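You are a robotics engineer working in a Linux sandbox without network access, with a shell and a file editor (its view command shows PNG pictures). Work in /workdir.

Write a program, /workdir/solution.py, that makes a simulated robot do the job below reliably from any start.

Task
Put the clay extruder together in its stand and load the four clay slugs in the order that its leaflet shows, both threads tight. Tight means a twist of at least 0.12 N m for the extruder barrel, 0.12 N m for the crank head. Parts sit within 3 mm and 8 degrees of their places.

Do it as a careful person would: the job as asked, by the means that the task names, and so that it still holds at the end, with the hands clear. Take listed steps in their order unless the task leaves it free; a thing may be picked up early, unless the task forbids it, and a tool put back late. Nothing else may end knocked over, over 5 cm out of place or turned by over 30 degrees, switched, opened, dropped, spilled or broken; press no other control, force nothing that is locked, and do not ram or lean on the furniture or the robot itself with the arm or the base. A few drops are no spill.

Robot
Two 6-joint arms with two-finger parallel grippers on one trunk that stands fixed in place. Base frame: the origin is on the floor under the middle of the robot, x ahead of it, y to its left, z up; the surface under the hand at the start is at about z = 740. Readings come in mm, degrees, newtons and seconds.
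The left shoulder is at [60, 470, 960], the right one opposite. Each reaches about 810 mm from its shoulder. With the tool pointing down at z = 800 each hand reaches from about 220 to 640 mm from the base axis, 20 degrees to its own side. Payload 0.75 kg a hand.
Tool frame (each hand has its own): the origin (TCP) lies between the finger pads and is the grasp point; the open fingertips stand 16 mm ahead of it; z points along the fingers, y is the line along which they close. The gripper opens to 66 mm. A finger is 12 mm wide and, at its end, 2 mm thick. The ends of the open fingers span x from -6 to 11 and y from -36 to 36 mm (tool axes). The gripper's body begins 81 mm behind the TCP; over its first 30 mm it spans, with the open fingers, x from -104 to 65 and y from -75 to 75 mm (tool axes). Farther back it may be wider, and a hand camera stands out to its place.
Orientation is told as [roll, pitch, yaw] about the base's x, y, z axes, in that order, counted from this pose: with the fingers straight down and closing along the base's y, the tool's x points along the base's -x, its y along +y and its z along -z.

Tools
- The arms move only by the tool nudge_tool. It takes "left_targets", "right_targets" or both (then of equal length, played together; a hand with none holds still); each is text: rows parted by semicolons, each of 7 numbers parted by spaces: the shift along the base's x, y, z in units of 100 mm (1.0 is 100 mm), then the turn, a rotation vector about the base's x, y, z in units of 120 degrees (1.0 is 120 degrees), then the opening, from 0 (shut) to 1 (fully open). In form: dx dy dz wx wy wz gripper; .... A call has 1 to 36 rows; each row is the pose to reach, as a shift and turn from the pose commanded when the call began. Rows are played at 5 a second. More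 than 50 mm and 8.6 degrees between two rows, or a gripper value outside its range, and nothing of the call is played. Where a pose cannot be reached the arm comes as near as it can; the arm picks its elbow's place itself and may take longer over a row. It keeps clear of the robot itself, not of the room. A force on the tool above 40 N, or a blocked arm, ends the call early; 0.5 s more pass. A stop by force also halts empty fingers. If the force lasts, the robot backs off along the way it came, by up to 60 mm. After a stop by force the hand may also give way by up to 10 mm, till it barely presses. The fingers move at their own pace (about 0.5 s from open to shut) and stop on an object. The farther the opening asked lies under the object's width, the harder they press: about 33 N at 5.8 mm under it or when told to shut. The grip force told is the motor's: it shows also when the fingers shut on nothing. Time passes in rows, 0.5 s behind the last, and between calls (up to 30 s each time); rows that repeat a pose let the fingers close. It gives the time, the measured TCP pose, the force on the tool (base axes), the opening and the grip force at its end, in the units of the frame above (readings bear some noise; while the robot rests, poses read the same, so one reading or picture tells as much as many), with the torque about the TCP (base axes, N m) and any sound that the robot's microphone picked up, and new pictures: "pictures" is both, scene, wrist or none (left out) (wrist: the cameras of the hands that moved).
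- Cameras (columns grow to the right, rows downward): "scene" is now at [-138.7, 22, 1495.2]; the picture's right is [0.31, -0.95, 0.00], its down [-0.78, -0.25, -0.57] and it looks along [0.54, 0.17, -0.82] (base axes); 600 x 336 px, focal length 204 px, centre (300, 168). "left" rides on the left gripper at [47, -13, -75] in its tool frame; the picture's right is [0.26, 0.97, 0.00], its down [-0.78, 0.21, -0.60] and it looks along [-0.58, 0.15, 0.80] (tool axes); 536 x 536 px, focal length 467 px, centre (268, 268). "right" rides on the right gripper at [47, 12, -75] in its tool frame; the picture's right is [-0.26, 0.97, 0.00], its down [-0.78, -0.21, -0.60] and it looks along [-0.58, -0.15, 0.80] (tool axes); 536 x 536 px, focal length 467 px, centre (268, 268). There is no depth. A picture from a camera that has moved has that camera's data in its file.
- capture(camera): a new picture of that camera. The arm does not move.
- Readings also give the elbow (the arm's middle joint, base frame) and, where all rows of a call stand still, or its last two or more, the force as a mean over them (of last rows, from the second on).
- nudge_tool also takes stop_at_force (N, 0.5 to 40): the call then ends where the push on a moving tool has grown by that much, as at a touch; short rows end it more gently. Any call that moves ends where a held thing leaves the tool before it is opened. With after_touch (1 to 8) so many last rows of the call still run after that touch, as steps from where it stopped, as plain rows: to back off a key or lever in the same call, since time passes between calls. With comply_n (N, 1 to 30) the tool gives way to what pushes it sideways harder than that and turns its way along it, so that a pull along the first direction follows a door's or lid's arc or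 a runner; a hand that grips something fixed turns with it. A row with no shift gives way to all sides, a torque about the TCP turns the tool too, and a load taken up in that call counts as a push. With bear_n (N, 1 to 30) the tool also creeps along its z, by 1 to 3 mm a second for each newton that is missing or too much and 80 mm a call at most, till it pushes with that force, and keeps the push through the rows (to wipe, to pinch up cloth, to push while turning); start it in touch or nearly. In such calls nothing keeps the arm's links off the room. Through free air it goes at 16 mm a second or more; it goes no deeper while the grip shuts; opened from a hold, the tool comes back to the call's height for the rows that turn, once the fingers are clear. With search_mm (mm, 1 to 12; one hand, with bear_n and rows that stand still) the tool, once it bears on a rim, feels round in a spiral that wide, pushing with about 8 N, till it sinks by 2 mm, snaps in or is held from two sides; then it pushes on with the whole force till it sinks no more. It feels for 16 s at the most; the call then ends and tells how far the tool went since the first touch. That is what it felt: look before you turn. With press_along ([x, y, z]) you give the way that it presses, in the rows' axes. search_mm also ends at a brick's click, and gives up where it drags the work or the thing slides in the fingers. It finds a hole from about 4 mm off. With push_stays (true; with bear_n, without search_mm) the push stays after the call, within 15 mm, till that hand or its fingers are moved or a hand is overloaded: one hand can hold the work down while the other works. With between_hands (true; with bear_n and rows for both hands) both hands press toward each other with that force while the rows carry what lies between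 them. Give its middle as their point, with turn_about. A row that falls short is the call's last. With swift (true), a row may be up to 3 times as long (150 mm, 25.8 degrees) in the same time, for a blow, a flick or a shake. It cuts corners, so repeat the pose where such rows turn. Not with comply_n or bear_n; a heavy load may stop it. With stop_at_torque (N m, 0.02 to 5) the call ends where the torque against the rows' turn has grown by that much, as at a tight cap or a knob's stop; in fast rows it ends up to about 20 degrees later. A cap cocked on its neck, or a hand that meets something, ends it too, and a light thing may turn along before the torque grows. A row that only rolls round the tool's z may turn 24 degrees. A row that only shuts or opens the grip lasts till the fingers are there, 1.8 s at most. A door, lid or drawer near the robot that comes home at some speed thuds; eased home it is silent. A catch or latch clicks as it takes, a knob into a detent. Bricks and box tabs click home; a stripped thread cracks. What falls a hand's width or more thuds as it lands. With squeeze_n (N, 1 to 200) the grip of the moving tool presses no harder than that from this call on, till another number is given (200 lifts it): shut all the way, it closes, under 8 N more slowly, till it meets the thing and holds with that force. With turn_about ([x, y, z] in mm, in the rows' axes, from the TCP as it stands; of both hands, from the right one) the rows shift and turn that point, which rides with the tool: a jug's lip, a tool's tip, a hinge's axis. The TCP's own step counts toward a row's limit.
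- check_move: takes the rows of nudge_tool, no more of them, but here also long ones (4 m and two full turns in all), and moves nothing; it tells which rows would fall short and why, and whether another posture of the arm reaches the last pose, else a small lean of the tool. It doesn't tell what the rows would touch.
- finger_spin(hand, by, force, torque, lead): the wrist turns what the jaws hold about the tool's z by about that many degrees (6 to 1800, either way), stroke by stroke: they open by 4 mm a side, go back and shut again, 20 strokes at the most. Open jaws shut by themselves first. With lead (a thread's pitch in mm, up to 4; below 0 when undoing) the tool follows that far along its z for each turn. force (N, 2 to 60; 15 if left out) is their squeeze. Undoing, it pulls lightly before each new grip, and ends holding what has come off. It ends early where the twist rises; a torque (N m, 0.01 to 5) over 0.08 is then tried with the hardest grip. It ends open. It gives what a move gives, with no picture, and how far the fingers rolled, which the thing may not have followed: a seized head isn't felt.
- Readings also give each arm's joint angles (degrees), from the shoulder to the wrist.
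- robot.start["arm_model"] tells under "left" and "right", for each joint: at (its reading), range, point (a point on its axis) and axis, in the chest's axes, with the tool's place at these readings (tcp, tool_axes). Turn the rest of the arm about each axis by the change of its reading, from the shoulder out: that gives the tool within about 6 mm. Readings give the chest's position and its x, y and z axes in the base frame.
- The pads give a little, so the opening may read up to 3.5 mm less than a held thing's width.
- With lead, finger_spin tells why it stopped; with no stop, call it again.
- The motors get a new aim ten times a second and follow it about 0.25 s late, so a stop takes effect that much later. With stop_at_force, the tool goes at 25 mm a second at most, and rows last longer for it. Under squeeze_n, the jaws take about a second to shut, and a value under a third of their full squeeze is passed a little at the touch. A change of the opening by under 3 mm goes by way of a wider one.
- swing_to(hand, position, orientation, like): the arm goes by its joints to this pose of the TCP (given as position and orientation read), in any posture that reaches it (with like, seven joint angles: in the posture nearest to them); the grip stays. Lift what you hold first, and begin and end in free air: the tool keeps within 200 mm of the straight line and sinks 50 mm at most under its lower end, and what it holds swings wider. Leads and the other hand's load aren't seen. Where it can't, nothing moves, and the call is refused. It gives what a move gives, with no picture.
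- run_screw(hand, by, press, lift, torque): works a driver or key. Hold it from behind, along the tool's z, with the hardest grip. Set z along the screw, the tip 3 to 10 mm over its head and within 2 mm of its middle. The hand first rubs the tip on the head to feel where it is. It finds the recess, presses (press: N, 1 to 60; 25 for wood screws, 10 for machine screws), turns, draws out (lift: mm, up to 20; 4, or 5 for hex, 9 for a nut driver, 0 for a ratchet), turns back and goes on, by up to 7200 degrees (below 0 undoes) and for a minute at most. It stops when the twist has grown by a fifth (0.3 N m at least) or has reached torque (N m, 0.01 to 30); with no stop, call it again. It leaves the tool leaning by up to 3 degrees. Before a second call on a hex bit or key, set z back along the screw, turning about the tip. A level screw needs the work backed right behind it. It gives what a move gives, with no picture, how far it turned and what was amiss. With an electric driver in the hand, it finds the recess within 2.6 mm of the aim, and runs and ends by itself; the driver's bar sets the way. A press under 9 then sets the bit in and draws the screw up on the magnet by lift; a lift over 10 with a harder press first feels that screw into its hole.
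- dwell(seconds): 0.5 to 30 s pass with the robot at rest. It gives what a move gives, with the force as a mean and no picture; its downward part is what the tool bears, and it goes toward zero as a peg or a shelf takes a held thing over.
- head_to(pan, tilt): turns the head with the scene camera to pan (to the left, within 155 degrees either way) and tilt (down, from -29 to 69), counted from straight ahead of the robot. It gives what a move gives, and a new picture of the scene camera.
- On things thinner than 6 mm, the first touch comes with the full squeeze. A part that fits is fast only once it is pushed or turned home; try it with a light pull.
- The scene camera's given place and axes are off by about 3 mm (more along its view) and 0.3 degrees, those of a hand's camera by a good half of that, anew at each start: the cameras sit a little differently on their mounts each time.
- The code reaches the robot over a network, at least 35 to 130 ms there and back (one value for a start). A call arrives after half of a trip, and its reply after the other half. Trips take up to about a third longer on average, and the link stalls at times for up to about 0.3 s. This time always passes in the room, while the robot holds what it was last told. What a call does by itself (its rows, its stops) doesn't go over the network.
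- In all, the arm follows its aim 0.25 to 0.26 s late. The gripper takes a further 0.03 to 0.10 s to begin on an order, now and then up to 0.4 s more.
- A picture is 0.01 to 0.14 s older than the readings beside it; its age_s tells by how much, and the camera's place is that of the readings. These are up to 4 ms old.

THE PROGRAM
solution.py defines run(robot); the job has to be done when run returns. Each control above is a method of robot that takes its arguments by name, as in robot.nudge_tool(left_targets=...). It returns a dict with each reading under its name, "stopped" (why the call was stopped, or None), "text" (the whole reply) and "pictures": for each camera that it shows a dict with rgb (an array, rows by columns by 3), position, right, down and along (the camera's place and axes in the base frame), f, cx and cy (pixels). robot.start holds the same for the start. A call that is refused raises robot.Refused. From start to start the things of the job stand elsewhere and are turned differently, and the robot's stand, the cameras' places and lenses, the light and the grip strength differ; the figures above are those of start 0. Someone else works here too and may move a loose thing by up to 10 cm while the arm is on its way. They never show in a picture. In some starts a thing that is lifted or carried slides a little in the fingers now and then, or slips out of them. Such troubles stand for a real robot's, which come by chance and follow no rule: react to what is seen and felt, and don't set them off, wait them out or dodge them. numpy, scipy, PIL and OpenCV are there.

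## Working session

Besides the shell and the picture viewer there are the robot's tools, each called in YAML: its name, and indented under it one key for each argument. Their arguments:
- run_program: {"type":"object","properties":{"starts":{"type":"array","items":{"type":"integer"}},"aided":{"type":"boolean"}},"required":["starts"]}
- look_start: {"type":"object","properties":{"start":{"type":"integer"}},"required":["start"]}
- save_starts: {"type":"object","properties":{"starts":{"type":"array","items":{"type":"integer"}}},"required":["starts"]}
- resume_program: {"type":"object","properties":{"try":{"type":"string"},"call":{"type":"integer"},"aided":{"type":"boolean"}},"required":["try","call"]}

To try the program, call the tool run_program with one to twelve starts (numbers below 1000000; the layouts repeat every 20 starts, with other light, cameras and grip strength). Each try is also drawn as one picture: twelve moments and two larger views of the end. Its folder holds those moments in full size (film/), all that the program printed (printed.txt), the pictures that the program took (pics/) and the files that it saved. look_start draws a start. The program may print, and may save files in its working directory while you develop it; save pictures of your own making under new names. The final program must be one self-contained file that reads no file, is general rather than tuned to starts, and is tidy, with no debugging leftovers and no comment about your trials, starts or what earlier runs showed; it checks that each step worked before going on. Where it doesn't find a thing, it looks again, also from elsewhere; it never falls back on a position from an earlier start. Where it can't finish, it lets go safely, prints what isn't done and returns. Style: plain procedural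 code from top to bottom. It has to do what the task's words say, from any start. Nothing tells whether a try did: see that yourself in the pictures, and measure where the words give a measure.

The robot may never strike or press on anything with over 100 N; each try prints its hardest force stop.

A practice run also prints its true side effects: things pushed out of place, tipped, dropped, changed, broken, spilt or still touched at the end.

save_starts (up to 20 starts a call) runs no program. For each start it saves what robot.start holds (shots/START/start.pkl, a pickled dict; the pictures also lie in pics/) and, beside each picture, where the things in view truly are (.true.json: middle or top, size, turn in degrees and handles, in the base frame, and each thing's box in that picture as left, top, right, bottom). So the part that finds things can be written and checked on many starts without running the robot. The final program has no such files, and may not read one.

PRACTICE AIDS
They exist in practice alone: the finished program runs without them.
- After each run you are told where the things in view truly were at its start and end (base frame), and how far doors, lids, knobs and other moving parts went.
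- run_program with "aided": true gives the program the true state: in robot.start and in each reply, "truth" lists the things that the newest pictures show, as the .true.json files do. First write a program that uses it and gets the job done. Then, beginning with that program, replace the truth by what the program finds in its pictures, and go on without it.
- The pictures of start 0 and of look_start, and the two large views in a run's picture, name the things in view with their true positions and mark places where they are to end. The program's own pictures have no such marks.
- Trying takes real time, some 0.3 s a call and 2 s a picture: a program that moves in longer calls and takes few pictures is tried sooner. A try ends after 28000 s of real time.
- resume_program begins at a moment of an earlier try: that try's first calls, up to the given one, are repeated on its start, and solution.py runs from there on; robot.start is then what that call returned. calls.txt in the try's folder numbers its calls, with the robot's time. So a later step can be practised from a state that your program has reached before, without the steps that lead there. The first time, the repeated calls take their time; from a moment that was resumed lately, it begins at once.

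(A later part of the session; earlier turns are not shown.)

```bash
cd /workdir; cat dev/src/40_see.py dev/src/50_find.py
```

```text
# ---------------------------------------------------------------- looking with the hand's camera

ORIGIN = np.eye(3), np.zeros(3)
LOWEST_LOOK = TABLE + 135


def tool_view(job, arm):
    """A new picture of the hand's camera, placed in the tool's frame, with the fingers marked as covered."""
    move(job, arm, [arm["aim"]], pictures="wrist")
    view = make_view(arm["reply"]["pictures"][arm["side"]])
    R, p = arm["read"]
    view["R"], view["p"] = arm["camera"] or (R.T @ view["R"], R.T @ (view["p"] - p))
    if not arm["camera"]:
        find_camera(arm, view)
    cover(view, fingers(max(arm["opening"], 17)), *ORIGIN)
    return view


def find_camera(arm, view):
    """Learn how the camera sits on its mount, from where it sees the open fingertips."""
    view["covered"][int(0.62 * len(view["covered"])):] = 1
    fit = fit_shape(view, fingers(arm["opening"]), *ORIGIN, [1.7] * 3 + [0.17] * 3, 20)
    view["covered"][:] = 0
    if fit["share"] > 0.6:
        arm["camera"] = view["R"], view["p"] = fit["R"].T @ view["R"], fit["R"].T @ (view["p"] - fit["p"])


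def best_fit(view, shape, starts, spread, search):
    fits = [fit_shape(view, shape, R, p, spread, search) for R, p in starts]
    return max(fits, key=lambda fit: fit["share"] * min(fit["count"], 40))


def measure_load(arm, view):
    """Measure how the part sits between the pads now. It may have slid along them, or swung about them."""
    load = arm["load"]
    part = PARTS[load["name"]]
    pivot = load["p"] + load["R"][:, 2] * part["grip"][0]
    down = -tool_pose(arm)[0][2] * [1, 0, 1]
    shape = raised(part["shape"], -part["grip"][0])
    for swings, slides, enough in (((0, -6, 6), (0, -3, 3), 0.65), ((0, -10, 10, -20, 20), (0, 3, 6, 9, 13), 0.45)):
        starts = [(turn([0, swing, 0]) @ load["R"], pivot + slide * down) for swing in swings for slide in slides]
        fit = best_fit(view, shape, starts, [2.5, 0.4, 2.5, 0.7, 3, 0.7], 10)
        if fit["share"] > enough and holds(arm):
            load.update(R=fit["R"], p=fit["p"] - fit["R"][:, 2] * part["grip"][0])
            cover(view, part["shape"], load["R"], load["p"], 4)
            return
    raise Trouble(f"the {load['name']} is not in the fingers as it should be")


def holds(arm):
    """Whether the fingers are shut on something as wide as what they were to grip."""
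    return arm["asked"] == 0 and -4.5 < arm["opening"] - arm["width"] < 6


def look(job, arm):
    """A new picture of the hand's camera, placed in the base frame. A held part is measured anew in it."""
    view = tool_view(job, arm)
    if arm["load"]:
        measure_load(arm, view)
    arm["view"] = view
    R, p = tool_pose(arm)
    return dict(view, R=R @ view["R"], p=R @ view["p"] + p)


def look_at(job, arm, target, distance=270.0, swing=0.0, tilt=0.0):
    """Take a picture of a place from afar, with the hand turned as near to swing and tilt as suits, or give None."""
    solids, points = obstacles(job, target), hand_points(FULL_OPENING)
    camera = np.array([47, -12 * np.sign(arm["shoulder"][1]), -75])
    sight = np.array([-0.49, 0.12 * np.sign(arm["shoulder"][1]), 0.86])
    choices = []
    for turned, tilted in itertools.product(range(-80, 81, 20), range(-16, 33, 8)):
        R = pointing(outward(arm, target) + turned, tilted)
        p = target - R @ (camera + distance * sight)
        p[2] = max(p[2], LOWEST_LOOK)
        line = np.linspace(target, p + R @ camera, 30)[2:]
        hidden = clearance(solids, line + UP * 6) < 6
        choices.append((min(comfort(arm, solids, points, R, p - UP * SAG), 8) - 6 * hidden
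                        - abs(turned - swing) / 40 - abs(tilted - tilt) / 12, R, p))
    score, R, p = max(choices, key=lambda choice: choice[0])
    if score < -6:
        return None
    travel(job, arm, R, p, FULL_OPENING)
    return look(job, arm)


def look_down(job, arm, target):
    """Take a picture from straight above a place."""
    solids, points = obstacles(job), hand_points(FULL_OPENING)
    choices = []
    for turned, tilted in itertools.product(range(-160, 161, 20), (-16, -24, -32)):
        R = pointing(outward(arm, target) + turned, tilted)
        p = target + UP * 140 - R @ arm["camera"][1]
        choices.append((comfort(arm, solids, points, R, p - UP * SAG) - abs(turned) / 100, R, p))
    _, R, p = max(choices, key=lambda choice: choice[0])
    travel(job, arm, R, p, FULL_OPENING)
    return look(job, arm)


def calibrate(job):
    """Learn how far each joint lies from its reading, and where the stand is, from several views of the stand."""
    state = np.zeros(18)
    cov = np.diag(np.square([1.5, 1.5, 1.5, 3, 3, 3] * 2 + [15, 15, 0.7, 0.1, 0.1, 6]))
    R_given, p_given = job["stand"]
    shape = raised(STAND, -30)
    for first, arm in zip((0, 6), job["arms"]):
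        good = 0
        for distance, swing, tilt in ((310, 0, 0), (230, 60, 0), (230, -60, 0), (260, 0, 24), (220, 0, -8),
                                      (300, 40, 8), (300, -40, 8)):
            R, p = job["stand"][0], job["stand"][1] + UP * 30
            view = look_at(job, arm, p, distance, swing, tilt)
            if not view:
                continue
            jacobian = forward(arm, inverse(arm, *arm["read"]))[2]
            model = np.c_[np.zeros((6, 12)), np.eye(6)]
            model[:, first:first + 6] = -jacobian
            model[:3, first:first + 6] -= np.radians(np.cross(jacobian[3:].T, p - arm["read"][1])).T
            doubt = model @ cov @ model.T + np.diag(np.square([1, 1, 1, 0.3, 0.3, 0.3]))
            errors = np.random.default_rng(0).multivariate_normal(np.zeros(6), doubt, 10 if good else 40)
            fit = best_fit(view, shape, [(turn(error[3:]) @ R, p + error[:3]) for error in errors],
                           2 * np.sqrt(np.diag(doubt)) + 1, 20 if good else 45)
            if fit["share"] < 0.5 or not arm["camera"]:
                continue
            gain = cov @ model.T @ np.linalg.inv(doubt + 2 * fit["cov"])
            state += gain @ np.r_[fit["p"] - p, turn_of(fit["R"] @ R.T)]
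            cov -= gain @ model @ cov
            job["arms"][0]["offsets"], job["arms"][1]["offsets"] = state[:6].copy(), state[6:12].copy()
            job["stand"] = turn(state[15:]) @ R_given, p_given + state[12:15]
            good += 1
            if good == 5:
                break
        park(job, arm)
        if good < 3:
            raise Trouble(f"the {arm['side']} hand's camera doesn't make out the stand")


# ---------------------------------------------------------------- finding the parts

SURE = 0.75  # the share of a part's edges from which on it is not mistaken for another thing


def scene_view(job, pan=0.0, tilt=56.0):
    """A picture of the head's camera, with both arms out of its way."""
    for arm in job["arms"]:
        park(job, arm)
    return make_view(job["robot"].head_to(pan=pan, tilt=tilt)["pictures"]["scene"])


def survey(job):
    """Find the stand and the leaflet, and read the slugs' order."""
    for pan, tilt in ((0, 56), (0, 45), (15, 50), (-15, 50), (8, 38), (-8, 62)):
        view = scene_view(job, pan, tilt)
        stand = find_stand(view)
        leaflet = stand and find_leaflet(view, stand[1])
        order = leaflet and read_order(view, leaflet)
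        if order:
            job.update(stand=stand, leaflet=leaflet, order=order, area=work_area(stand, leaflet))
            job["clutter"] = clutter(job, view)
            return
    raise Trouble("the stand and its leaflet were not made out")


def fit_part(view, name, R, p, doubt, search, any_turn=False):
    """Fit an upright part near this pose. Its place is least sure along the line of sight."""
    part = PARTS[name]
    turns = range(0, part["period"], 15) if any_turn and part["period"] else [0]
    away = turn(UP * heading(p - view["p"]))[:, 0]
    shifts = (0, -1, 1, -2, 2) if len(turns) == 1 else (0, -1, 1)
    starts = [(turn(UP * angle) @ R, p + shift * doubt * away) for angle in turns for shift in shifts]
    return best_fit(view, part["shape"], starts, [doubt, doubt, 2.5, 0.5, 0.5, 8 if part["period"] else 0], search)


def merit(fit):
    """How far a part's fit is to be believed. Parts seldom lean, and a leaning fit may be the true pose's mirror image."""
    return (fit["share"] - min(abs(wrapped(lean(fit["R"]), 90)), 20) / 150) * min(fit["count"], 45)


def fit_fallen(view, name, turns, middle, doubt, search):
    """Fit a part that may lie any way and on anything, with its body near this point and turned about as one of these.

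    So free a fit meets more edges by chance, which is taken off its share.
    """
    height = PARTS[name]["body"]
    shape = raised(PARTS[name]["shape"], -height)
    fit = max((fit_shape(view, shape, R, middle, [doubt] * 3 + [10] * 3, search) for R in turns), key=merit)
    return dict(fit, p=fit["p"] - fit["R"][:, 2] * height, share=fit["share"] - 0.08)


def ways_to_lie(name):
    """Orientations near all those in which a fallen part may come to rest."""
    if name in TALL_PARTS:
        ways = itertools.product(range(0, 360, 12), [100 if name == "crank" else 90], [0])
    elif name == "nozzle":
        ways = itertools.product(range(0, 360, 30), range(0, 181, 30), (0, 30))
    else:
        ways = itertools.product(range(0, 360, 30), (0, 25) if name == "die" else (0, 30, 60, 90), [0])
    return [turn(UP * yaw) @ turn([0, tip, 0]) @ turn(UP * roll) for yaw, tip, roll in ways if tip % 180 or yaw == 0]


def middle_of(name, R, p):
    """The middle of a part's body."""
    return p + R[:, 2] * PARTS[name]["body"]


def without_others(job, view, name):
    """The view with the robot's base, the extruder and the tall parts other than this one marked as covered."""
    pixels = np.moveaxis(np.indices(view["covered"].shape)[::-1], 0, -1)
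    view = dict(view, covered=view["covered"] | (at_height(view, pixels, BASE_TOP)[..., 0] < BASE_EDGE))
    plate, *above_plate = assembly(job)["solids"]
    cover(view, dict(solids=above_plate + [plate] * (name not in job["fallen"])), *job["stand"], 0)
    for other, pose in job["places"].items():
        if other != name and other in TALL_PARTS:
            cover(view, PARTS[other]["shape"], *pose, 1)
    return view


def spotted(job, view, name):
    """The places at which a picture shows something like this part, upright."""
    view = without_others(job, view, name)
    return [place for _, place in spot(job, view, PARTS[name]["marks"]) + (spot_in_shade(job, view) if name == "white" else [])]


def spotted_fallen(job, view, name):
    """The points at which a picture shows something like this part's body, if the part may have fallen."""
    if name not in job["fallen"]:
        return []
    view, radius = without_others(job, view, name), PARTS[name]["width"] / 2
    spots = [found for colour in PARTS[name]["looks"] for found in spot(job, view, [(colour, radius, radius + 2, 1.0)])]
    return [place + UP * radius for _, place in sorted(spots, key=lambda found: -found[0])]


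def looks_right(job, view, name, fit):
    """Whether the small thing that was fitted has this part's colour. White looks grey in the shade."""
    middle = middle_of(name, fit["R"], fit["p"])
    inside = middle + np.vstack([loop(4, z, 12) for z in (-4, 0, 4)])
    tint = np.median(sample(table_tints(view, job["area"] == 1), project(view, inside)[None])[0], axis=0)
    colour = min(SLUG_COLOURS + ("brass", "blue"), key=lambda colour: np.linalg.norm(tint - TINTS[colour]))
    return ("white" if colour == "black" and tint[2] > -0.28 and middle[0] < SHADE_EDGE else colour) in PARTS[name]["looks"]


def blotchiness(view, p):
    """How uneven the top of a slug at p looks. Clay is plain, unlike print that happens to show the same edges."""
    top = p + np.vstack([loop(radius, 15, 12) for radius in (1.5, 3, 4.5, 6)])
    brightness = sample(view["smooth"], project(view, top)[None])[0].mean(1)
    return brightness.std() / (brightness.mean() + 25)


def recognise(job, view, name):
    """The best fit of a part to a picture of a hand's camera, or None."""
    alone = without_others(job, view, name)
    fits = [fit_part(alone, name, np.eye(3), place + UP * 15 * (name == "die"), 9, 16, any_turn=True)
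            for place in spotted(job, view, name)]
    if name in SLUG_COLOURS:
        fits = [dict(fit, share=fit["share"] - 3 * blotchiness(view, fit["p"]) * (fit["p"][0] > SHADE_EDGE)) for fit in fits]
    fallen = [fit_fallen(alone, name, ways_to_lie(name), middle, 6, 12) for middle in spotted_fallen(job, view, name)]
    fits = [fit for fit in fits + [fit for fit in fallen if fit["count"] > 30]
            if fit["share"] > 0.55 and fit["count"] > 20 and (name not in SLUG_COLOURS or looks_right(job, view, name, fit))]
    return max(fits, key=merit, default=None)


def nearer_arm(job, place):
    return min(job["arms"], key=lambda arm: np.linalg.norm((place - arm["shoulder"])[:2]))


def take_turn(job, arm):
    """Have the other arm make room for this one."""
    park(job, job["arms"][arm is job["arms"][0]])
    job["working"] = arm
    return arm


def sight(job, name, place):
    """Look for a part round a place with the nearer hand's camera, and from other sides where it is only glimpsed.

    Gives its pose from a clear and well centred picture, or None.
    """
    for swing in (0, 0, 50, -50):
        arm = take_turn(job, nearer_arm(job, place))
        facing_base = 70 * np.sign(outward(arm, place)) * (place[0] < SHADE_EDGE)
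        view = look_at(job, arm, place + UP * PARTS[name]["height"] / 2, 270 - abs(swing), swing + facing_base)
        fit = view and recognise(job, view, name)
        if not fit:
            break
        before, place = place, np.append(middle_of(name, fit["R"], fit["p"])[:2], TABLE)
        if fit["share"] > SURE and np.linalg.norm((place - before)[:2]) < 45:
            return fit["R"], fit["p"]
    return None


def perched(job, name):
    """The pose of a fallen part that lies on top of the mouth instead of in it, or None."""
    entry = job["stand"][1] + UP * (mouth(job)[1] + 5)
    view = look_at(job, take_turn(job, nearer_arm(job, entry)), entry, 200)
    fits = [fit_fallen(view, name, ways_to_lie(name), middle, 4, 20) for middle in [entry, *(entry + loop(11, 0, 3)[:3])] if view]
    fit = max((fit for fit in fits if fit["share"] > 0.68 and looks_right(job, view, name, fit)), key=merit, default=None)
    return fit and (fit["R"], fit["p"])


def locate(job, view, name):
    """Find a part: where the head spots it, where it was last seen, then all over the table, from the base on."""
    likely = spotted_fallen(job, view, name) + spotted(job, view, name)
    last_seen = [job["places"].pop(name)[1]] if name in job["places"] else []
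    everywhere = [np.array([x, job["stand"][1][1] + y, TABLE]) for x in np.linspace(205, job["stand"][1][0] + 110, 3)
                  for y in (0, 150, -150, 300, -300)]
    for place in likely[:1] + last_seen + likely[1:] + everywhere:
        at_stand = name in job["fallen"] and np.linalg.norm((place - job["stand"][1])[:2]) < 25
        pose = at_stand and perched(job, name) or sight(job, name, np.append(place[:2], TABLE))
        if pose:
            job["places"][name] = pose
            return
    job["fallen"].add(name)
    raise Trouble(f"the {name} was not found")


def look_for(job, name):
    """Find a part, and the tall ones too if they are no longer where they were: they stand in the hands' way."""
    view = scene_view(job)
    job["clutter"] = clutter(job, view)
    for other in TALL_PARTS:
        known = job["places"].get(other)
        stayed = known and any(np.linalg.norm((place - known[1])[:2]) < 25 for place in spotted(job, view, other))
        if other != name and other not in job["put_in"] and not stayed:
            locate(job, view, other)
    locate(job, view, name)
```

```bash
cd /workdir; cat dev/src/20_fit.py dev/src/25_spot.py; cat dev/dbg.py dev/e1.py dev/x_drop2.py
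```

```text
# ---------------------------------------------------------------- fitting shapes to pictures

def project(view, points):
    """Pixel coordinates of base-frame points."""
    local = (np.asarray(points, float) - view["p"]) @ view["R"]
    return local[..., :2] / np.maximum(local[..., 2:], 1.0) * view["f"] + view["c"]


def at_height(view, pixels, z):
    """The base-frame points at height z that lie behind these pixels."""
    flat = (np.asarray(pixels, float) - view["c"]) / view["f"]
    rays = np.concatenate([flat, np.ones_like(flat[..., :1])], -1) @ view["R"].T
    return view["p"] + rays * (z - view["p"][2]) / np.minimum(rays[..., 2:], -1e-3)


def sample(image, pixels):
    pixels = np.asarray(pixels, np.float32)
    return cv2.remap(image, pixels[..., 0], pixels[..., 1], cv2.INTER_LINEAR, borderMode=cv2.BORDER_REPLICATE)


def visible(view, pixels):
    """Which pixels lie inside the picture and are not covered by the hand or its load."""
    rows, columns = view["covered"].shape
    u, v = np.round(pixels).astype(int).T
    inside = (u > 3) & (v > 3) & (u < columns - 4) & (v < rows - 4)
    return inside & (view["covered"][np.clip(v, 0, rows - 1), np.clip(u, 0, columns - 1)] == 0)


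def outlines(view, shape, R, p):
    """The lines of a shape that may show as edges: each solid's silhouette, then the creases."""
    lines = []
    for points in shape["solids"]:
        order = cv2.convexHull(project(view, points @ R.T + p).astype(np.float32), returnPoints=False)[:, 0]
        lines.append(points[np.append(order, order[0])])
    return lines + shape["creases"]


def edge_points(view, shape, R, p, spacing=4.0):
    """Visible points along a shape's edges: in its own frame, in pixels, their normals, and their lines."""
    points, normals, owners = [], [], []
    for owner, line in enumerate(outlines(view, shape, R, p)):
        steps = np.diff(project(view, line @ R.T + p), axis=0)
        lengths = np.linalg.norm(steps, axis=1) + 1e-9
        ends = np.cumsum(lengths)
        along = np.arange(spacing / 2, min(ends[-1], 4000.0), spacing)
        k = np.searchsorted(ends, along)
        points.append(line[k + 1] - (line[k + 1] - line[k]) * ((ends[k] - along) / lengths[k])[:, None])
        normals.append(steps[k][:, ::-1] * [1, -1] / lengths[k, None])
        owners.append(np.full(len(k), owner))
    points, normals, owners = np.vstack(points), np.vstack(normals), np.concatenate(owners)
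    pixels = project(view, points @ R.T + p)
    keep = visible(view, pixels)
    points, pixels, normals, owners = points[keep], pixels[keep], normals[keep], owners[keep]
    to_eye = R.T @ (view["p"] - p) - points
    keep = np.ones(len(points), bool)
    for planes in shape["planes"]:
        facing = to_eye @ planes[:, :3].T
        cross = -(points @ planes[:, :3].T + planes[:, 3] + 0.15) / np.where(np.abs(facing) < 1e-9, 1e-9, facing)
        keep &= np.where(facing < 0, cross, 0).max(1).clip(0) >= np.where(facing >= 0, cross, 1).min(1)
    return points[keep], pixels[keep], normals[keep], owners[keep]


def edge_profiles(view, pixels, normals, reach):
    """Offsets along each normal, and how clear an edge lies at each of them (0 to 1)."""
    offsets = np.arange(-reach - 1.5, reach + 1.6, 0.5)
    line = pixels[:, None] + offsets[None, :, None] * normals[:, None]
    sideways = normals[:, None, ::-1] * [1, -1]
    colour = sum(sample(view["smooth"], line + k * sideways) for k in (-1.5, 0.0, 1.5)) / 3
    change = np.linalg.norm(colour[:, 4:] - colour[:, :-4], axis=2)
    before, middle, after = change[:, :-2], change[:, 1:-1], change[:, 2:]
    peak = (middle >= before) & (middle > after)
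    shift = 0.25 * (before - after) / np.minimum(before - 2 * middle + after, -1e-6)
    contrast = middle / (colour[:, 3:-3].mean(2) + 25)
    return offsets[3:-3] + np.where(peak, shift, 0), peak * contrast ** 2 / (contrast ** 2 + 0.12 ** 2)


def best_shift(view, pixels, normals, reach):
    """The shift in pixels that lays the most edge points on edges."""
    offsets, clear = edge_profiles(view, pixels, normals, int(reach * 1.5))
    clear = cv2.GaussianBlur(clear.astype(np.float32), (11, 1), 2.5)
    grid = np.arange(-reach, reach + 0.1, 1.5)
    shifts = np.stack(np.meshgrid(grid, grid), -1).reshape(-1, 2)
    index = np.round(shifts @ normals.T * 2 + (clear.shape[1] - 1) / 2).astype(int)
    score = clear[np.arange(len(pixels)), index.clip(0, clear.shape[1] - 1)].sum(1)
    return shifts[np.argmax(score * (1 - 0.1 * (shifts ** 2).sum(1) / reach ** 2))]


def fit_shape(view, shape, R, p, spread, search=0):
    """Move a shape from the pose R, p until its edges lie on those of the picture.

    spread: how far the pose may be off (mm along, then degrees about, the base axes).
    search: how many pixels off it may be at first.
    Gives the pose, the share of edge points that met an edge, their number, and the covariance.
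    """
    R_given, p_given = R, np.array(p, float)
    p = p_given.copy()
    spread = np.maximum(spread, 1e-3)
    prior = np.diag(1.0 / spread ** 2)
    result = dict(R=R, p=p, share=0.0, count=0, cov=np.linalg.inv(prior))
    for reach, widths in ((search, ()), (8, (4, 3, 2)), (5, (2, 1.5, 1)), (3, (1, 0.8, 0.7))):
        points, pixels, normals, _ = edge_points(view, shape, R, p)
        if len(points) < 12:
            return result
        if not widths:
            if reach:
                middle = R @ points.mean(0) + p
                slope = (project(view, middle + np.diag(spread[:3])) - project(view, middle)).T
                p = p + spread[:3] * (np.linalg.pinv(slope) @ best_shift(view, pixels, normals, reach))
            continue
        offsets, clear = edge_profiles(view, pixels, normals, reach)
        for width in np.repeat(widths, 2):
            arms = points @ R.T
            local = (arms + p - view["p"]) @ view["R"]
            flat = local[:, :2] / local[:, 2:]
            moved = ((flat * view["f"] + view["c"] - pixels) * normals).sum(1)
            slope = np.c_[normals, -(flat * normals).sum(1)] * view["f"] / local[:, 2:] @ view["R"].T
            jacobian = np.c_[slope, np.radians(np.cross(arms, slope))]
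            gaps = offsets - moved[:, None]
            match = clear * np.exp(-0.5 * (gaps / width) ** 2)
            total = match.sum(1) + 1e-9
            weight = total / (total + 0.25) / (4 * width ** 2)
            information = jacobian.T * weight @ jacobian + prior
            drift = np.r_[p - p_given, turn_of(R @ R_given.T)]
            step = np.linalg.solve(information, jacobian.T @ (weight * (match * gaps).sum(1) / total) - prior @ drift)
            R, p = turn(step[3:]) @ R, p + step[:3]
    met = (clear * (np.abs(gaps) < 1.3)).max(1)
    return dict(R=R, p=p, share=float(np.minimum(2 * met, 1).mean()), count=len(points), cov=np.linalg.inv(information))


def cover(view, shape, R, p, margin=5):
    """Mark the part of the picture that a shape hides."""
    for points in shape["solids"]:
        hull = cv2.convexHull(project(view, points @ R.T + p).clip(-9000, 9000).astype(np.int32))
        cv2.fillConvexPoly(view["covered"], hull, 1)
        cv2.polylines(view["covered"], [hull], True, 1, 2 * margin)


# ---------------------------------------------------------------- finding things by their colours

CELL = 2.0
GRID = np.stack(np.meshgrid(np.arange(120, 780, CELL), np.arange(-560, 560, CELL), indexing="ij"), -1)


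def make_view(picture):
    left, _, right = np.linalg.svd(np.array([picture["right"], picture["down"], picture["along"]]).T)
    rgb = np.asarray(picture["rgb"], np.float32)
    return dict(R=left @ right, p=np.array(picture["position"], float), f=picture["f"],
                c=np.array([picture["cx"], picture["cy"]]) - 0.5, smooth=cv2.GaussianBlur(rgb, (0, 0), 0.6),
                covered=np.zeros(rgb.shape[:2], np.uint8))


def tints_of(colours, background):
    """Tints against a background colour. Darkness counts for less, since shade darkens everything."""
    red, green, blue = np.moveaxis(np.log((colours + 8) / (background + 8)), -1, 0)
    brightness = (red + green + blue) / 3
    return np.stack([red - green, blue - green, np.maximum(brightness, 0.35 * brightness)], -1).astype(np.float32)


def likeness(tints, colour):
    """How much of a colour each tint holds, from 0 to 1; for None, how much it stands out at all."""
    if colour is None:
        return np.clip(np.linalg.norm(tints, axis=-1) / 0.2 - 0.3, 0, 1)
    wanted = np.array(TINTS[colour], np.float32)
    along = tints @ wanted / (wanted @ wanted)
    across = np.linalg.norm(tints - along[..., None] * wanted, axis=-1)
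    return np.clip(along, 0, 1) * np.exp(-(across / (0.05 + 0.3 * np.linalg.norm(wanted))) ** 2)


def from_above(view, image, height):
    """An image of this view redrawn over the grid, as it would be if all lay at this height over the table."""
    pixels = project(view, np.dstack([GRID, np.full(GRID.shape[:2], TABLE + height)]))
    seen = visible(view, pixels.reshape(-1, 2)).reshape(GRID.shape[:2])
    return sample(image, pixels), seen


def table_tints(view, area):
    """The picture's tints against the table, whose colour is the usual one in this area of the grid."""
    colours, seen = from_above(view, view["smooth"], 0)
    colours = colours[seen & area] if (seen & area).any() else view["smooth"].reshape(-1, 3)
    return tints_of(view["smooth"], np.median(colours, axis=0))


def standing_out(view, image, height, radius):
    """For each grid cell, by how much an image is higher in a disc there than in the ring round it."""
    values, seen = from_above(view, image, height)
    steps = np.arange(-int((radius + 12) / CELL), int((radius + 12) / CELL) + 1) * CELL
    distance = np.hypot(*np.meshgrid(steps, steps))
    disc, ring = distance <= 0.8 * radius, (distance > radius + 4) & (distance <= radius + 12)
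    return cv2.filter2D((values * seen).astype(np.float32), -1, disc / disc.sum() - ring / ring.sum())


def peaks(scores, least, count):
    """The highest separate peaks of a score over the grid, as (score, place on the table)."""
    tops = np.argwhere((scores > least) & (scores == cv2.dilate(scores, np.ones((13, 13), np.uint8))))
    found = [(float(scores[row, column]), np.append(GRID[row, column], TABLE)) for row, column in tops]
    return sorted(found, key=lambda peak: -peak[0])[:count]


def work_area(stand, leaflet):
    """1 over the table round the stand, fading outwards; 0 at its socket and behind the leaflet's foot."""
    before_leaflet = (GRID - leaflet[1][:2]) @ leaflet[0][:2, 0] < -6
    local = np.abs((GRID - stand[1][:2]) @ stand[0][:2, :2])
    fading = np.clip(1 - np.maximum(local[..., 1] - 285, 0) / 150, 0.3, 1)
    return (fading * before_leaflet * (local.max(2) < 420) * (local.max(2) > 25)).astype(np.float32)


def spot(job, view, marks):
    """Where the picture shows something with these marks, as (score, place), the best first."""
    tints = table_tints(view, job["area"] == 1)
    scores = [weight * standing_out(view, likeness(tints, colour), height, radius) for colour, height, radius, weight in marks]
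    return peaks(sum(scores) * (scores[0] > 0.06) * job["area"], 0.12, 3)


def spot_in_shade(job, view):
    """Where something in the base's shade is lighter than all else that lies so far from the base."""
    values, seen = from_above(view, np.log(view["smooth"].mean(2) + 8), 12)
    usual = np.ma.median(np.ma.array(values, mask=~seen), axis=1).filled(0)
    strip = (GRID[..., 0] > BASE_EDGE) & (GRID[..., 0] < SHADE_EDGE)
    return peaks(cv2.blur((values - usual[:, None]) * seen, (7, 7)) * strip * job["area"], 0.15, 2)


def find_stand(view):
    """The stand's pose from afar, or None."""
    teal = from_above(view, likeness(table_tints(view, np.abs(GRID - [420, 0]).max(2) < 170), "teal"), 14)[0]
    scores = 2 * cv2.blur(teal, (70, 50)) - cv2.blur(teal, (100, 80))
    fits = [fit_shape(view, STAND, turn(UP * yaw), place, [15, 15, 2, 0.2, 0.2, 10], 4)
            for _, place in peaks(scores, 0.15, 2) for yaw in range(-45, 46, 15)]
    best = max(fits, key=lambda fit: fit["share"], default=None)
    return (turn(UP * heading(best["R"][:, 0])), np.append(best["p"][:2], TABLE)) if best and best["share"] > 0.45 else None


def find_leaflet(view, stand):
    """The pose of the leaflet behind the stand, or None. Its two dark green drawings tell it from others."""
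    dark = [(0, left, up) for left in (-113, -128, -175, -190) for up in (24, 50, 77)] + [(0, 170, 215), (0, 130, 212)]
    paper = [(0, left, up) for left in (-98, -20, 20, 80, 120, 180) for up in (24, 50, 77)] + [(0, -130, 8), (0, -180, 8)]
    brightness = np.log(view["smooth"].mean(2) + 8)
    places = stand + np.array(list(itertools.product(range(80, 320, 5), range(-160, 160, 5), [0])))
    trials = []
    for R in (turn(UP * yaw) for yaw in range(-30, 31, 4)):
        light, shade = (sample(brightness, project(view, places[:, None] + np.array(marks) @ (R @ PAGE).T))
                        for marks in (paper, dark))
        scores = light.mean(1) - light.std(1) - shade.mean(1) - shade.std(1) / 2
        trials.append((scores.max(), R, places[scores.argmax()]))
    fits = [fit_shape(view, LEAFLET, R, p, [10, 10, 3, 0.3, 0.3, 4]) for _, R, p in sorted(trials, key=lambda t: -t[0])[:4]]
    best = max(fits, key=lambda fit: fit["share"])
    return (best["R"], best["p"]) if best["share"] > 0.7 else None


def read_order(view, leaflet):
    """The slugs' colours as the leaflet's steps 5 to 8 show them, or None if that isn't clear."""
    R, p = leaflet

    def colours_at(places):
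        return sample(view["smooth"], project(view, p + np.array(places) @ (R @ PAGE).T)[None])[0]

    patch = np.array(list(itertools.product([0], range(-5, 6), range(-5, 6))))
    shown = []
    for icon in SLUG_ICONS:
        paper = np.median(colours_at(patch + icon + [0, 5, -28]), axis=0)
        red, blue, brightness = tints_of(colours_at(patch + icon), paper).mean(0)
        shown.append("pink" if red > 0.17 else "purple" if blue > 0.13 else "black" if brightness < -0.17 else "white")
    return shown if sorted(shown) == sorted(SLUG_COLOURS) else None


def clutter(job, view):
    """Whatever stands about, as (corners, R, p): low things for small spots, high ones for larger dark patches."""
    tints = table_tints(view, job["area"] == 1)
    spots = standing_out(view, likeness(tints, None), 8, 12) * (job["area"] > 0)
    found = [(SMALL_THING, np.eye(3), place) for _, place in peaks(spots, 0.45, 40)]
    dark, seen = from_above(view, (tints[..., 2] < -0.22).astype(np.uint8), 0)
    dark = cv2.morphologyEx(dark * seen, cv2.MORPH_OPEN, np.ones((5, 5), np.uint8))
    for column, row, width, depth, _ in cv2.connectedComponentsWithStats(dark)[2][1:]:
        if 60 < CELL * min(depth, width) and CELL * max(depth, width) < 170:
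            found.append((box([0, 0, 0], [CELL * depth, CELL * width, 65]), np.eye(3), np.append(GRID[row, column], TABLE)))
    return found
import pickle,os,time,sys
np.set_printoptions(precision=1,suppress=True,linewidth=220)
class Wrap:
    def __init__(s,robot): s.r=robot;s.start=robot.start;s.Refused=robot.Refused;s.n=0;s.t=0;s.last=robot.start
    def __getattr__(s,name):
        f=getattr(s.r,name)
        def g(**k):
            s.n+=1;r=f(**k);s.t=r.get('clock',s.t);s.last=r
            if r.get('stopped'): log('STOP',name,r['stopped'])
            known=('clock','left_','right_','chest','head pan','stops so','left joints','right joints')
            extra=[l for l in r['text'].splitlines() if l.strip() and not l.startswith(known)]
            if extra: log('TEXT',name,' | '.join(extra)[:400])
            return r
        return g
W=None;NV=[0]
LOG=[None]
def log(*a):
    LOG[0]=LOG[0] or open('log.txt','w');print('%4d %6.1f'%(W.n,W.t),*a,flush=True,file=LOG[0])
def fitstr(f): return 'share %.2f n %d p %s r %s sd %s'%(f['share'],f['count'],f['p'],turn_of(f['R']),np.sqrt(np.diag(f['cov'])))
_make_view=make_view
def make_view(pic):
    v=_make_view(pic);v['rgb']=np.asarray(pic['rgb']);return v
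def overlay(v,shape,R,p,tag):
    P,uv,n,o=edge_points(v,shape,R,p);im=np.ascontiguousarray(v['rgb'][::-1,::-1,::-1]);uv=535-uv;size=400
    im=(255*(im/255.)**.75).astype(np.uint8)
    c,hf=((uv.min(0)+uv.max(0))/2,np.ptp(uv,axis=0).max()/2+25) if len(uv) else (np.array([268,268]),268)
    s=size/(2*hf);M=np.array([[s,0,-(c[0]-hf)*s],[0,s,-(c[1]-hf)*s]]);o=cv2.warpAffine(im,M,(size,size),flags=cv2.INTER_CUBIC)
    for u in uv: cv2.circle(o,tuple(int(x) for x in M@np.r_[u,1]*8),8,(0,0,255),-1,cv2.LINE_AA,3)
    NV[0]+=1;cv2.putText(o,'%d %s'%(W.n,tag),(3,14),0,.5,(0,255,255));os.makedirs('ov',exist_ok=True);cv2.imwrite('ov/%04d_%03d_%s.png'%(W.n,NV[0],tag.split()[0]),o)
def keep(v,**k):
    os.makedirs('views',exist_ok=True)
    pickle.dump(dict({a:b for a,b in v.items() if a!='smooth'},**k),open('views/%04d_%03d.pkl'%(W.n,NV[0]),'wb'))
_best_fit=best_fit
def best_fit(view,shape,starts,spread,search):
    f=_best_fit(view,shape,starts,spread,search);who=sys._getframe(1).f_code.co_name
    log('  fit',who,fitstr(f),'from',starts[0][1]);overlay(view,shape,f['R'],f['p'],who+' %.2f'%f['share']);keep(view,who=who,fit=f,start=starts[0],shape=shape)
    return f
_fit_fallen=fit_fallen
def fit_fallen(view,name,turns,*a):
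    f=_fit_fallen(view,name,turns,*a);shape=PARTS[name]['shape'];who='fallen'
    log('  fit fallen',name,'lean %.0f hd %.0f'%(lean(f['R']),heading(f['R'][:,2])),fitstr(f),'from',a[0])
    if f['share']>0.5 or len(turns)==1: overlay(view,shape,f['R'],f['p'],who+' %.2f'%f['share']);keep(view,who=who,fit=f,shape=shape)
    return f
_steer=steer;_move=move;TR=[None]
def move(job,arm,poses,*a,**k):
    _move(job,arm,poses,*a,**k)
    if TR[0]: TR[0]()
def steer(job,arm,R,p,*a,**k):
    out=[]
    def note():
        Rn,pn=tool_pose(arm);m=p-pn;out.append('%.1f,%.1f,%.1f/%.1f'%(*m,np.linalg.norm(turn_of(R@Rn.T))))
    note();TR[0]=note
    try: return _steer(job,arm,R,p,*a,**k)
    finally: TR[0]=None;log('  steer',*a,' '.join(out),'| lead',arm['trim'])
_travel=travel
def travel(job,arm,R,p,*a,**k):
    t=W.t;_travel(job,arm,R,p,*a,**k);log('  travel',arm['side'],'%.0fs'%(W.t-t),'miss',p-tool_pose(arm)[1])
def state(arm,tag):
    r=arm['reply'];s=arm['side'];R,p=tool_pose(arm)
    log(' ',tag,'tcp',p,'yaw %.1f'%(heading(R[:,1])-90),'F',np.array(r[s+'_force']),'T',r[s+'_torque'][2],'op',arm['opening'])
_stroke=stroke
def stroke(job,arm,name,angle,*a,**k):
    state(arm,'grip');out=[];p0=tool_pose(arm)[1];y0=heading(tool_pose(arm)[0][:,1]);tw=PARTS[name]['twist'];dev=[]
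    def ax(): R,p=tool_pose(arm);return p+R@[tw[1],0,tw[2]]
    a0=ax()
    def note(): out.append('%.0f'%(100*twist_felt(arm)));dev.append(ax()-a0)
    TR[0]=note
    try: r=_stroke(job,arm,name,angle,*a,**k)
    finally:
        TR[0]=None;log('  twists',' '.join(out))
    log('  stroke %.0f turned %.0f'%(angle,(y0-heading(tool_pose(arm)[0][:,1]))%360),'dev',np.min(dev,0),np.max(dev,0),'op',arm['opening']);return r
def brief(x):
    if isinstance(x,dict): return x['side'] if 'side' in x else '' if 'robot' in x or 'smooth' in x else '{'+' '.join('%s=%s'%(k,brief(v)) for k,v in x.items())+'}'
    if isinstance(x,np.ndarray): return 'R'+str(turn_of(x)) if x.shape==(3,3) else str(x)
    if isinstance(x,(tuple,list)): return '('+' '.join(brief(v) for v in x[:6])+')'
    if isinstance(x,float): return '%.2f'%x
    return str(x)
def traced(name,before=False):
    f=globals()[name]
    def g(*a,**k):
        if before: log(name,*[brief(x) for x in a])
        try: r=f(*a,**k)
        except Trouble as e: log(name,'TROUBLE',e);raise
        if not before: log(' ',name,*([] if before else [brief(x) for x in a]),'->',brief(r))
        return r
    globals()[name]=g
_press_down=press_down
def press_down(job,arm,R,p,*a,**k):
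    global glide
    g=glide;out=[]
    def glide(job,arm,*b,**kk):
        g(job,arm,*b,**kk)
        if len(b)>3: out.append('%g:%.1f,%.1f,%.1f'%(b[3],*(tool_pose(arm)[1]-p)))
    try: return _press_down(job,arm,R,p,*a,**k)
    finally: glide=g;log('  down',' '.join(out))
_ring_share=ring_share;RINGS=[]
def ring_share(v,ring):
    r=_ring_share(v,ring);RINGS.append(r)
    if len(RINGS)==42: log('  rings %.2f'%max(RINGS),''.join('%d'%min(9,10*x) for x in RINGS));RINGS.clear()
    return r
_rise=rise
def rise(job,arm,h):
    p=tool_pose(arm)[1];_rise(job,arm,h);log('  rise',h,tool_pose(arm)[1]-p)
for _n in('plan','line_up','measure_mouth','lower','perched','fingertip_room','plan_strokes','measure_seat'): traced(_n)
for _n in('locate','pick','put_in','look_at','screw','poke','set_down','turn_over','note_loss','recover','check_inside'): traced(_n,True)
_set_fingers=set_fingers
def set_fingers(job,arm,opening,**k):
    _set_fingers(job,arm,opening,**k);log('  fingers',opening,'->',arm['opening'],arm['reply'][arm['side']+'_grasp_force'])
def checkpoint(job,tag):
    os.makedirs('ck',exist_ok=True);pickle.dump({k:v for k,v in job.items() if k!='robot'},open('ck/%04d_%s.pkl'%(W.n,tag),'wb'));log('CHECKPOINT',tag)
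def restore(path):
    job=pickle.load(open(path,'rb'));job['robot']=W;W.n=int(os.path.basename(path)[:4]);return job
def snap(job,arm,tag):
    v=tool_view(job,arm);os.makedirs('ov',exist_ok=True);im=np.ascontiguousarray(v['rgb'][::-1,::-1,::-1]);NV[0]+=1
    cv2.putText(im,'%d %s'%(W.n,tag),(3,14),0,.5,(0,255,255));cv2.imwrite('ov/%04d_%03d_snap.png'%(W.n,NV[0]),im)
    R,p=tool_pose(arm);keep(dict(v,R=R@v['R'],p=R@v['p']+p),who=tag,stand=job['stand'])

def guarded(body):
    def run(robot):
        global W;W=Wrap(robot)
        try: body(W)
        except Exception as e:
            import traceback;log(traceback.format_exc());print('EXC',repr(e))
    return run

CALLS=[]
_play=play
def play(job,arm,poses,*a,**k):
    before=arm['aim'];r=_play(job,arm,poses,*a,**k);rp=arm['reply'];sd=arm['side']
    CALLS.append(dict(n=W.n,t=W.t,side=sd,rows=len(poses),qc=inverse(arm,*poses[-1]),qr=inverse(arm,*arm['read']),qj=np.delete(rp[sd+'_joint angles'],2),aim=poses[-1],read=arm['read'],true=tool_pose(arm),
        F=rp[sd+'_force'],T=rp[sd+'_torque'],op=arm['opening'],stopped=r,tag=TAG[0],load=arm['load'] and dict(arm['load'])))
    with open('calls.pkl','ab') as f: pickle.dump(CALLS[-1],f)
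    return r
TAG=['']

_print=print
def print(*a,**k):
    _print(*a,**k)
    if 'file' not in k: log('PRINT',*a)
_add_part=add_part
def add_part(job,name):
    checkpoint(job,name);_add_part(job,name)
_screw=screw
def screw(job,name):
    checkpoint(job,name+'_in');_screw(job,name)
_calibrate=calibrate
def calibrate(job):
    log('stand',brief(job['stand']),job['order']);_calibrate(job);log('stand',brief(job['stand']),[a['offsets'] for a in job['arms']])
run=guarded(run)
RNG=[None];DROPS={}
def drop(job,arm,mode):
    """dev only: open the fingers while carrying"""
    rng=RNG[0];R,p=tool_pose(arm);d=(job['stand'][1]-p)*[1,1,0];n=np.linalg.norm(d);name=arm['load']['name']
    if mode=='mouth':
        look(job,arm);up,foot=arm['load']['R'][:,2],arm['load']['p'];tilt=heading([-up[2],-up[0]])
        yaw=entry_yaw(job,arm,name,obstacles(job,job['stand'][1]),(0,foot[0],foot[2]),tilt)[1]
        travel(job,arm,*lifted(arm,holding_pose(arm,turn(UP*yaw),job['stand'][1]+UP*(mouth(job)[1]+16)+np.r_[rng.normal(0,5,2),0])))
    else:
        glide(job,arm,*lifted(arm,(R,p),p[2]+rng.uniform(25,45)))
        R,p=tool_pose(arm);side=turn(UP*outward(arm,p))[:,1];ax=turn(UP*rng.uniform(-50,50))@side
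        cur=180-lean(R);S=turn(-ax*(55 if cur<20 else -55))@R
        if slack(arm,S,p)<0: S=turn(-ax*35)@R
        if slack(arm,S,p)>0: glide(job,arm,S,p)
    move(job,arm,[arm['aim']]*3,FULL_OPENING);log('DROP',name,mode,tool_pose(arm)[1])
    raise Trouble('dropped on purpose, '+mode)
_put_in2=put_in
def put_in(job,arm,name):
    if name in DROPS: drop(job,arm,DROPS.pop(name))
    _put_in2(job,arm,name)
_add2=add_part
def add_part(job,name):
    if name=='crank': raise Trouble('test over')
    _add2(job,name)
_run2=run
def run(robot):
    rng=RNG[0]=np.random.default_rng(int(abs(robot.start['left_position'][0])*10))
    DROPS.update({n:str(rng.choice(['table','mouth','mouth'])) for n in ['nozzle','die','purple','white','pink','black','piston']})
    _print(DROPS);_run2(robot)
```

```bash
cd /workdir; ls runs | tail -20; grep -n "" runs/034_start205/log.txt | awk -F: '{print}' | sed -n '1,400p' | grep -n -E "^[0-9]+: *(1[5-9][0-9]) " | cut -c1-260 | head -120
```

```text
029_start180
029_start182
029_start185
029_start187
030_start166
030_start189
030_start190
030_start193
031_start200
031_start201
031_start203
031_start204
032_start200
033_start205
033_start207
033_start211
033_start215
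034_start205
034_start211
034_start215
217:217: 150  387.1   fingers 66.0 -> 65.3 0.1
218:218: 151  393.2   travel right 6s miss [ 0.7  1.  -0. ]
219:219: 152  394.0   fit measure_mouth share 0.91 n 836 p [417.2  34.1 799.8] r [ 0.2 -0.3  0.1] sd [0.  0.  0.1 0.1 0.1 0.1] from [418.4  35.2 799.5]
220:220: 152  394.0   measure_mouth   -> (R[ 0.2 -0.3  0.1] [417.2  34.1 799.9])
221:221: 152  394.0   rings 0.45 412211222001000000000000000111000000011111
222:222: 152  394.0 CHECKPOINT barrel
223:223: 153  400.7   travel right 7s miss [ 1.6 -0.   0.3]
224:224: 154  401.8 locate   barrel
225:225: 154  401.8 look_at  left [224.   68.  782.5] 270 0.00
226:226: 155  407.4   travel left 6s miss [ 0.4 -0.4  2.9]
227:227: 156  408.2   fit fit_part share 0.92 n 153 p [231.3  78.2 740.9] r [0.1 0.2 0. ] sd [0.4 0.4 0.9 0.3 0.2 0. ] from [222.  86. 740.]
228:228: 156  408.2   fit fit_part share 0.25 n 106 p [ 284.6 -207.4  738.4] r [-0. -0.  0.] sd [1.5 3.8 1.9 0.5 0.5 0. ] from [ 286. -226.  740.]
229:229: 156  408.2   fit fit_part share 0.92 n 153 p [231.3  78.1 740.8] r [0.1 0.2 0. ] sd [0.4 0.4 0.9 0.3 0.2 0. ] from [246.  64. 740.]
230:230: 156  408.2   plan  barrel -> {score=8.78 arm=left R=R[179.9   5.7   0. ]}
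231:231: 156  408.2 pick  left barrel (24 3 10) R[179.9   5.7   0. ]
232:232: 157  416.2   travel left 8s miss [ 1.3 -2.5  1.8]
233:233: 158  417.0   fit fit_part share 0.92 n 278 p [230.8  77.5 740.9] r [ 0.4 -0.2  0. ] sd [0.1 0.1 0.2 0.1 0.1 0. ] from [231.3  78.1 740.8]
234:234: 159  420.4   steer 2.5 4 0.4,-3.3,-73.2/0.5 1.4,-1.2,3.7/0.4 | lead [ 0.  -0.2  0.  -0.1  0.   0.1]
235:235: 160  422.0   steer 1.1 1.3 1.5,-1.1,-4.3/0.4 0.6,0.2,0.7/0.1 | lead [ 0.1 -0.2  0.1 -0.1  0.1  0.2]
236:236: 161  423.2   fingers 0 -> 24.0 33.1
237:237: 162  425.2 put_in  left barrel
238:238: 163  426.0   fit measure_load share 0.79 n 222 p [3.6 0.1 8.2] r [179.9   5.6   1. ] sd [0.1 0.  0.1 0.1 0.1 0.6] from [ 4.  -0.1  9.4]
239:239: 164  434.5   travel left 8s miss [-1.6  1.3 -6.4]
240:240: 165  435.3   fit measure_load share 0.39 n 219 p [ 2.9 -0.7  7.7] r [-179.9   -5.5   -0.5] sd [0.1 0.1 0.1 0.1 0.2 0.7] from [3.6 0.1 8.2]
241:241: 165  435.3   fit measure_load share 0.50 n 294 p [ 4.9 -0.5 23.2] r [-179.8   -5.7   -0.3] sd [0.1 0.1 0.1 0.1 0.1 0.7] from [3.6 0.1 8.2]
242:242: 165  435.3   fit measure_mouth share 0.89 n 449 p [417.4  35.2 801.8] r [-0.   0.6 -0. ] sd [0.1 0.  0.2 0.1 0.1 0.1] from [418.4  35.2 799.5]
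243:243: 165  435.3   measure_mouth   -> (R[-0.   0.6 -0. ] [417.4  35.2 802.4])
244:244: 168  442.5   steer 2 3 -10.3,12.1,6.4/0.4 -3.1,2.0,-2.2/0.8 -2.1,0.5,-3.3/0.6 -0.9,-0.5,-1.7/0.2 | lead [-0.1  0.2  0.6 -0.2  0.1 -0.2]
245:245: 169  443.4   fit measure_load share 0.73 n 277 p [ 2.8 -0.  28.6] r [179.8   5.7   1.6] sd [0.1 0.1 0.1 0.1 0.1 0.7] from [ 4.9 -0.5 23.2]
246:246: 169  443.4   fingertip_room left -> 36.54
247:247: 177  456.8   steer 0.6 1.5 -2.3,0.4,-3.9/1.1 -0.8,-0.4,-3.0/0.4 -0.3,-0.9,0.7/0.2 2.0,-0.8,2.2/0.6 1.4,0.5,0.8/0.4 1.8,-1.0,4.4/0.5 2.3,-0.8,0.9/0.7 1.4,-0.3,0.3/0.4 0.8,0.4,0.4/0.3 | lead [-0.1  0.3  0.7  0.  -0.5 -0.1]
248:248: 177  456.8   line_up  left barrel -> (R[ -0.3   0.5 -50.5] [417.4  35.2 802.4])
249:249: 177  456.8   fingertip_room left -> 36.54
250:250: 181  464.2   down 0:-0.4,-0.2,3.7 0:-0.3,-0.3,3.6 0.5:-0.1,-0.4,3.6 1:0.2,-0.9,3.6
251:251: 181  464.2   lower  left barrel R[ -0.3   0.5 -50.5] [417.4  35.2 802.4] -> True
252:252: 183  467.0   fingers 66.0 -> 65.7 0.1
253:253: 184  470.4   rise 86 [-0.6  0.5 75.2]
254:254: 184  470.4 CHECKPOINT barrel_in
255:255: 184  470.4 screw  barrel
256:256: 184  470.4   plan_strokes  barrel -> (left 0 (-203.50 102.50))
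257:257: 185  477.9   travel left 8s miss [ 0.6 -0.5  6.3]
258:258: 186  478.7   fit fit_part share 0.37 n 288 p [423.1  32.1 796.3] r [-0.3 -0.   0. ] sd [0.1 0.2 0.4 0.1 0.1 0. ] from [418.4  35.2 795. ]
259:259: 186  478.7 look_at  left [418.4  35.2 810. ] 210 0 16
260:260: 187  487.1   travel left 8s miss [ 1.  -0.1  1. ]
261:261: 188  487.9   fit measure_seat share 0.75 n 458 p [417.9  35.2 794.8] r [-0.1 -0.4  0.4] sd [0.1 0.1 0.2 0.1 0.1 0.1] from [418.4  35.2 795. ]
262:262: 188  487.9   fit measure_seat share 0.21 n 205 p [417.9  35.3 805. ] r [-0.3 -0.3  0.4] sd [0.2 0.2 0.2 0.2 0.2 0. ] from [417.9  35.2 794.8]
263:263: 188  487.9 look_at  left [418.4  35.2 810. ] 210 50 16
264:264: 189  492.0   travel left 4s miss [ 0.6 -1.1  1.9]
265:265: 190  492.8   fit measure_seat share 0.68 n 486 p [419.1  36.2 795.2] r [ 0.2 -0.2  0.1] sd [0.2 0.1 0.2 0.1 0.1 0.1] from [418.4  35.2 795. ]
266:266: 190  492.8   fit measure_seat share 0.28 n 199 p [419.2  36.  795.2] r [ 0.3 -0.2  0.1] sd [0.2 0.1 0.2 0.1 0.2 0. ] from [419.1  36.2 795.2]
267:267: 190  492.8 look_at  left [418.4  35.2 810. ] 210 -50 16
268:268: 191  499.2   travel left 6s miss [0.5 0.1 2.4]
269:269: 192  500.0   fit measure_seat share 0.75 n 464 p [416.6  35.8 797.1] r [ 0.2  0.5 -0.3] sd [0.1 0.2 0.3 0.1 0.1 0.1] from [418.4  35.2 795. ]
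270:270: 192  500.0   fit measure_seat share 0.21 n 209 p [416.6  35.8 808.5] r [ 0.2  0.6 -0.3] sd [0.2 0.2 0.2 0.2 0.1 0. ] from [416.6  35.8 797.1]
271:271: 192  500.0 measure_seat TROUBLE the barrel doesn't show in the stand
272:272: 192  500.0 screw TROUBLE the barrel doesn't show in the stand
273:273: 192  500.0 PRINT barrel: the barrel doesn't show in the stand
274:274: 192  500.0 recover 
275:275: 193  506.5   travel left 6s miss [1.1 0.3 2.7]
276:276: 194  507.6 locate   barrel
277:277: 194  507.6 look_at  left [332.  154.  782.5] 270 0.00
278:278: 195  512.7   travel left 5s miss [ 1.  -0.4  2.4]
279:279: 196  513.5   fit fit_part share 0.29 n 112 p [522.1  69.7 739.9] r [-0.1  0.1 -0. ] sd [2.3 1.4 1.8 0.4 0.4 0. ] from [504.  76. 740.]
280:280: 196  513.5   fit fit_part share 0.49 n 121 p [363.4  96.7 737.6] r [ 0.3 -0.2  0. ] sd [1.1 1.  1.6 0.4 0.4 0. ] from [364.  98. 740.]
281:281: 196  513.5   fit fit_part share 0.15 n 162 p [307.1 181.8 739.5] r [ 0.1 -0.1  0. ] sd [0.9 0.8 2.  0.4 0.5 0. ] from [298. 180. 740.]
282:282: 196  513.5   fit fallen barrel lean 90 hd -83 share 0.12 n 132 p [311.6 221.1 748.4] r [ 64.2  72.5 -64.3] sd [1.3 1.1 3.2 3.5 9.6 1.4] from [324.  160.  752.6]
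283:283: 196  513.5   fit fallen barrel lean 94 hd -41 share 0.51 n 92 p [352.  105.6 753.6] r [ 30.2  91.2 -34.5] sd [2.  1.8 2.7 6.6 5.7 0.8] from [402.   72.  752.6]
284:284: 196  513.5   fit fallen barrel lean 94 hd 48 share 0.37 n 125 p [326.   53.2 764.4] r [-40.8  87.1  35.5] sd [1.7 1.4 2.7 6.6 7.4 1.6] from [360.  102.  752.6]
285:285: 196  513.5 look_at  left [418.4  35.2 804.5] 200
286:286: 197  521.3   travel left 8s miss [-0.  -0.8  3. ]
287:287: 198  522.2   fit fallen barrel lean 85 hd -47 share 0.48 n 189 p [375.2  81.1 796.8] r [ 31.9  80.8 -40.5] sd [0.2 0.2 0.5 4.8 5.1 0.7] from [418.4  35.2 804.5]
288:288: 198  522.2   fit fallen barrel lean 93 hd -39 share 0.40 n 187 p [373.7  78.7 803.3] r [ 29.1  89.9 -31.8] sd [0.3 0.2 0.5 3.9 2.7 0.3] from [423.9  44.7 804.5]
289:289: 198  522.2   fit fallen barrel lean 85 hd -47 share 0.45 n 198 p [372.7  83.5 802.2] r [ 33.2  80.5 -39.8] sd [0.4 0.3 0.9 2.3 2.8 0.3] from [407.4  35.2 804.5]
290:290: 198  522.2   fit fallen barrel lean 91 hd 131 share 0.36 n 197 p [464.2 -18.2 807.9] r [-99.3  45.3  97.5] sd [0.4 0.3 0.9 4.2 4.9 0.5] from [423.9  25.6 804.5]
291:291: 198  522.2   perched  barrel -> None
292:292: 198  522.2 look_at  left [418.4  35.2 782.5] 270 0.00
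293:293: 199  529.9   travel left 8s miss [ 1.  -1.1  3.2]
```

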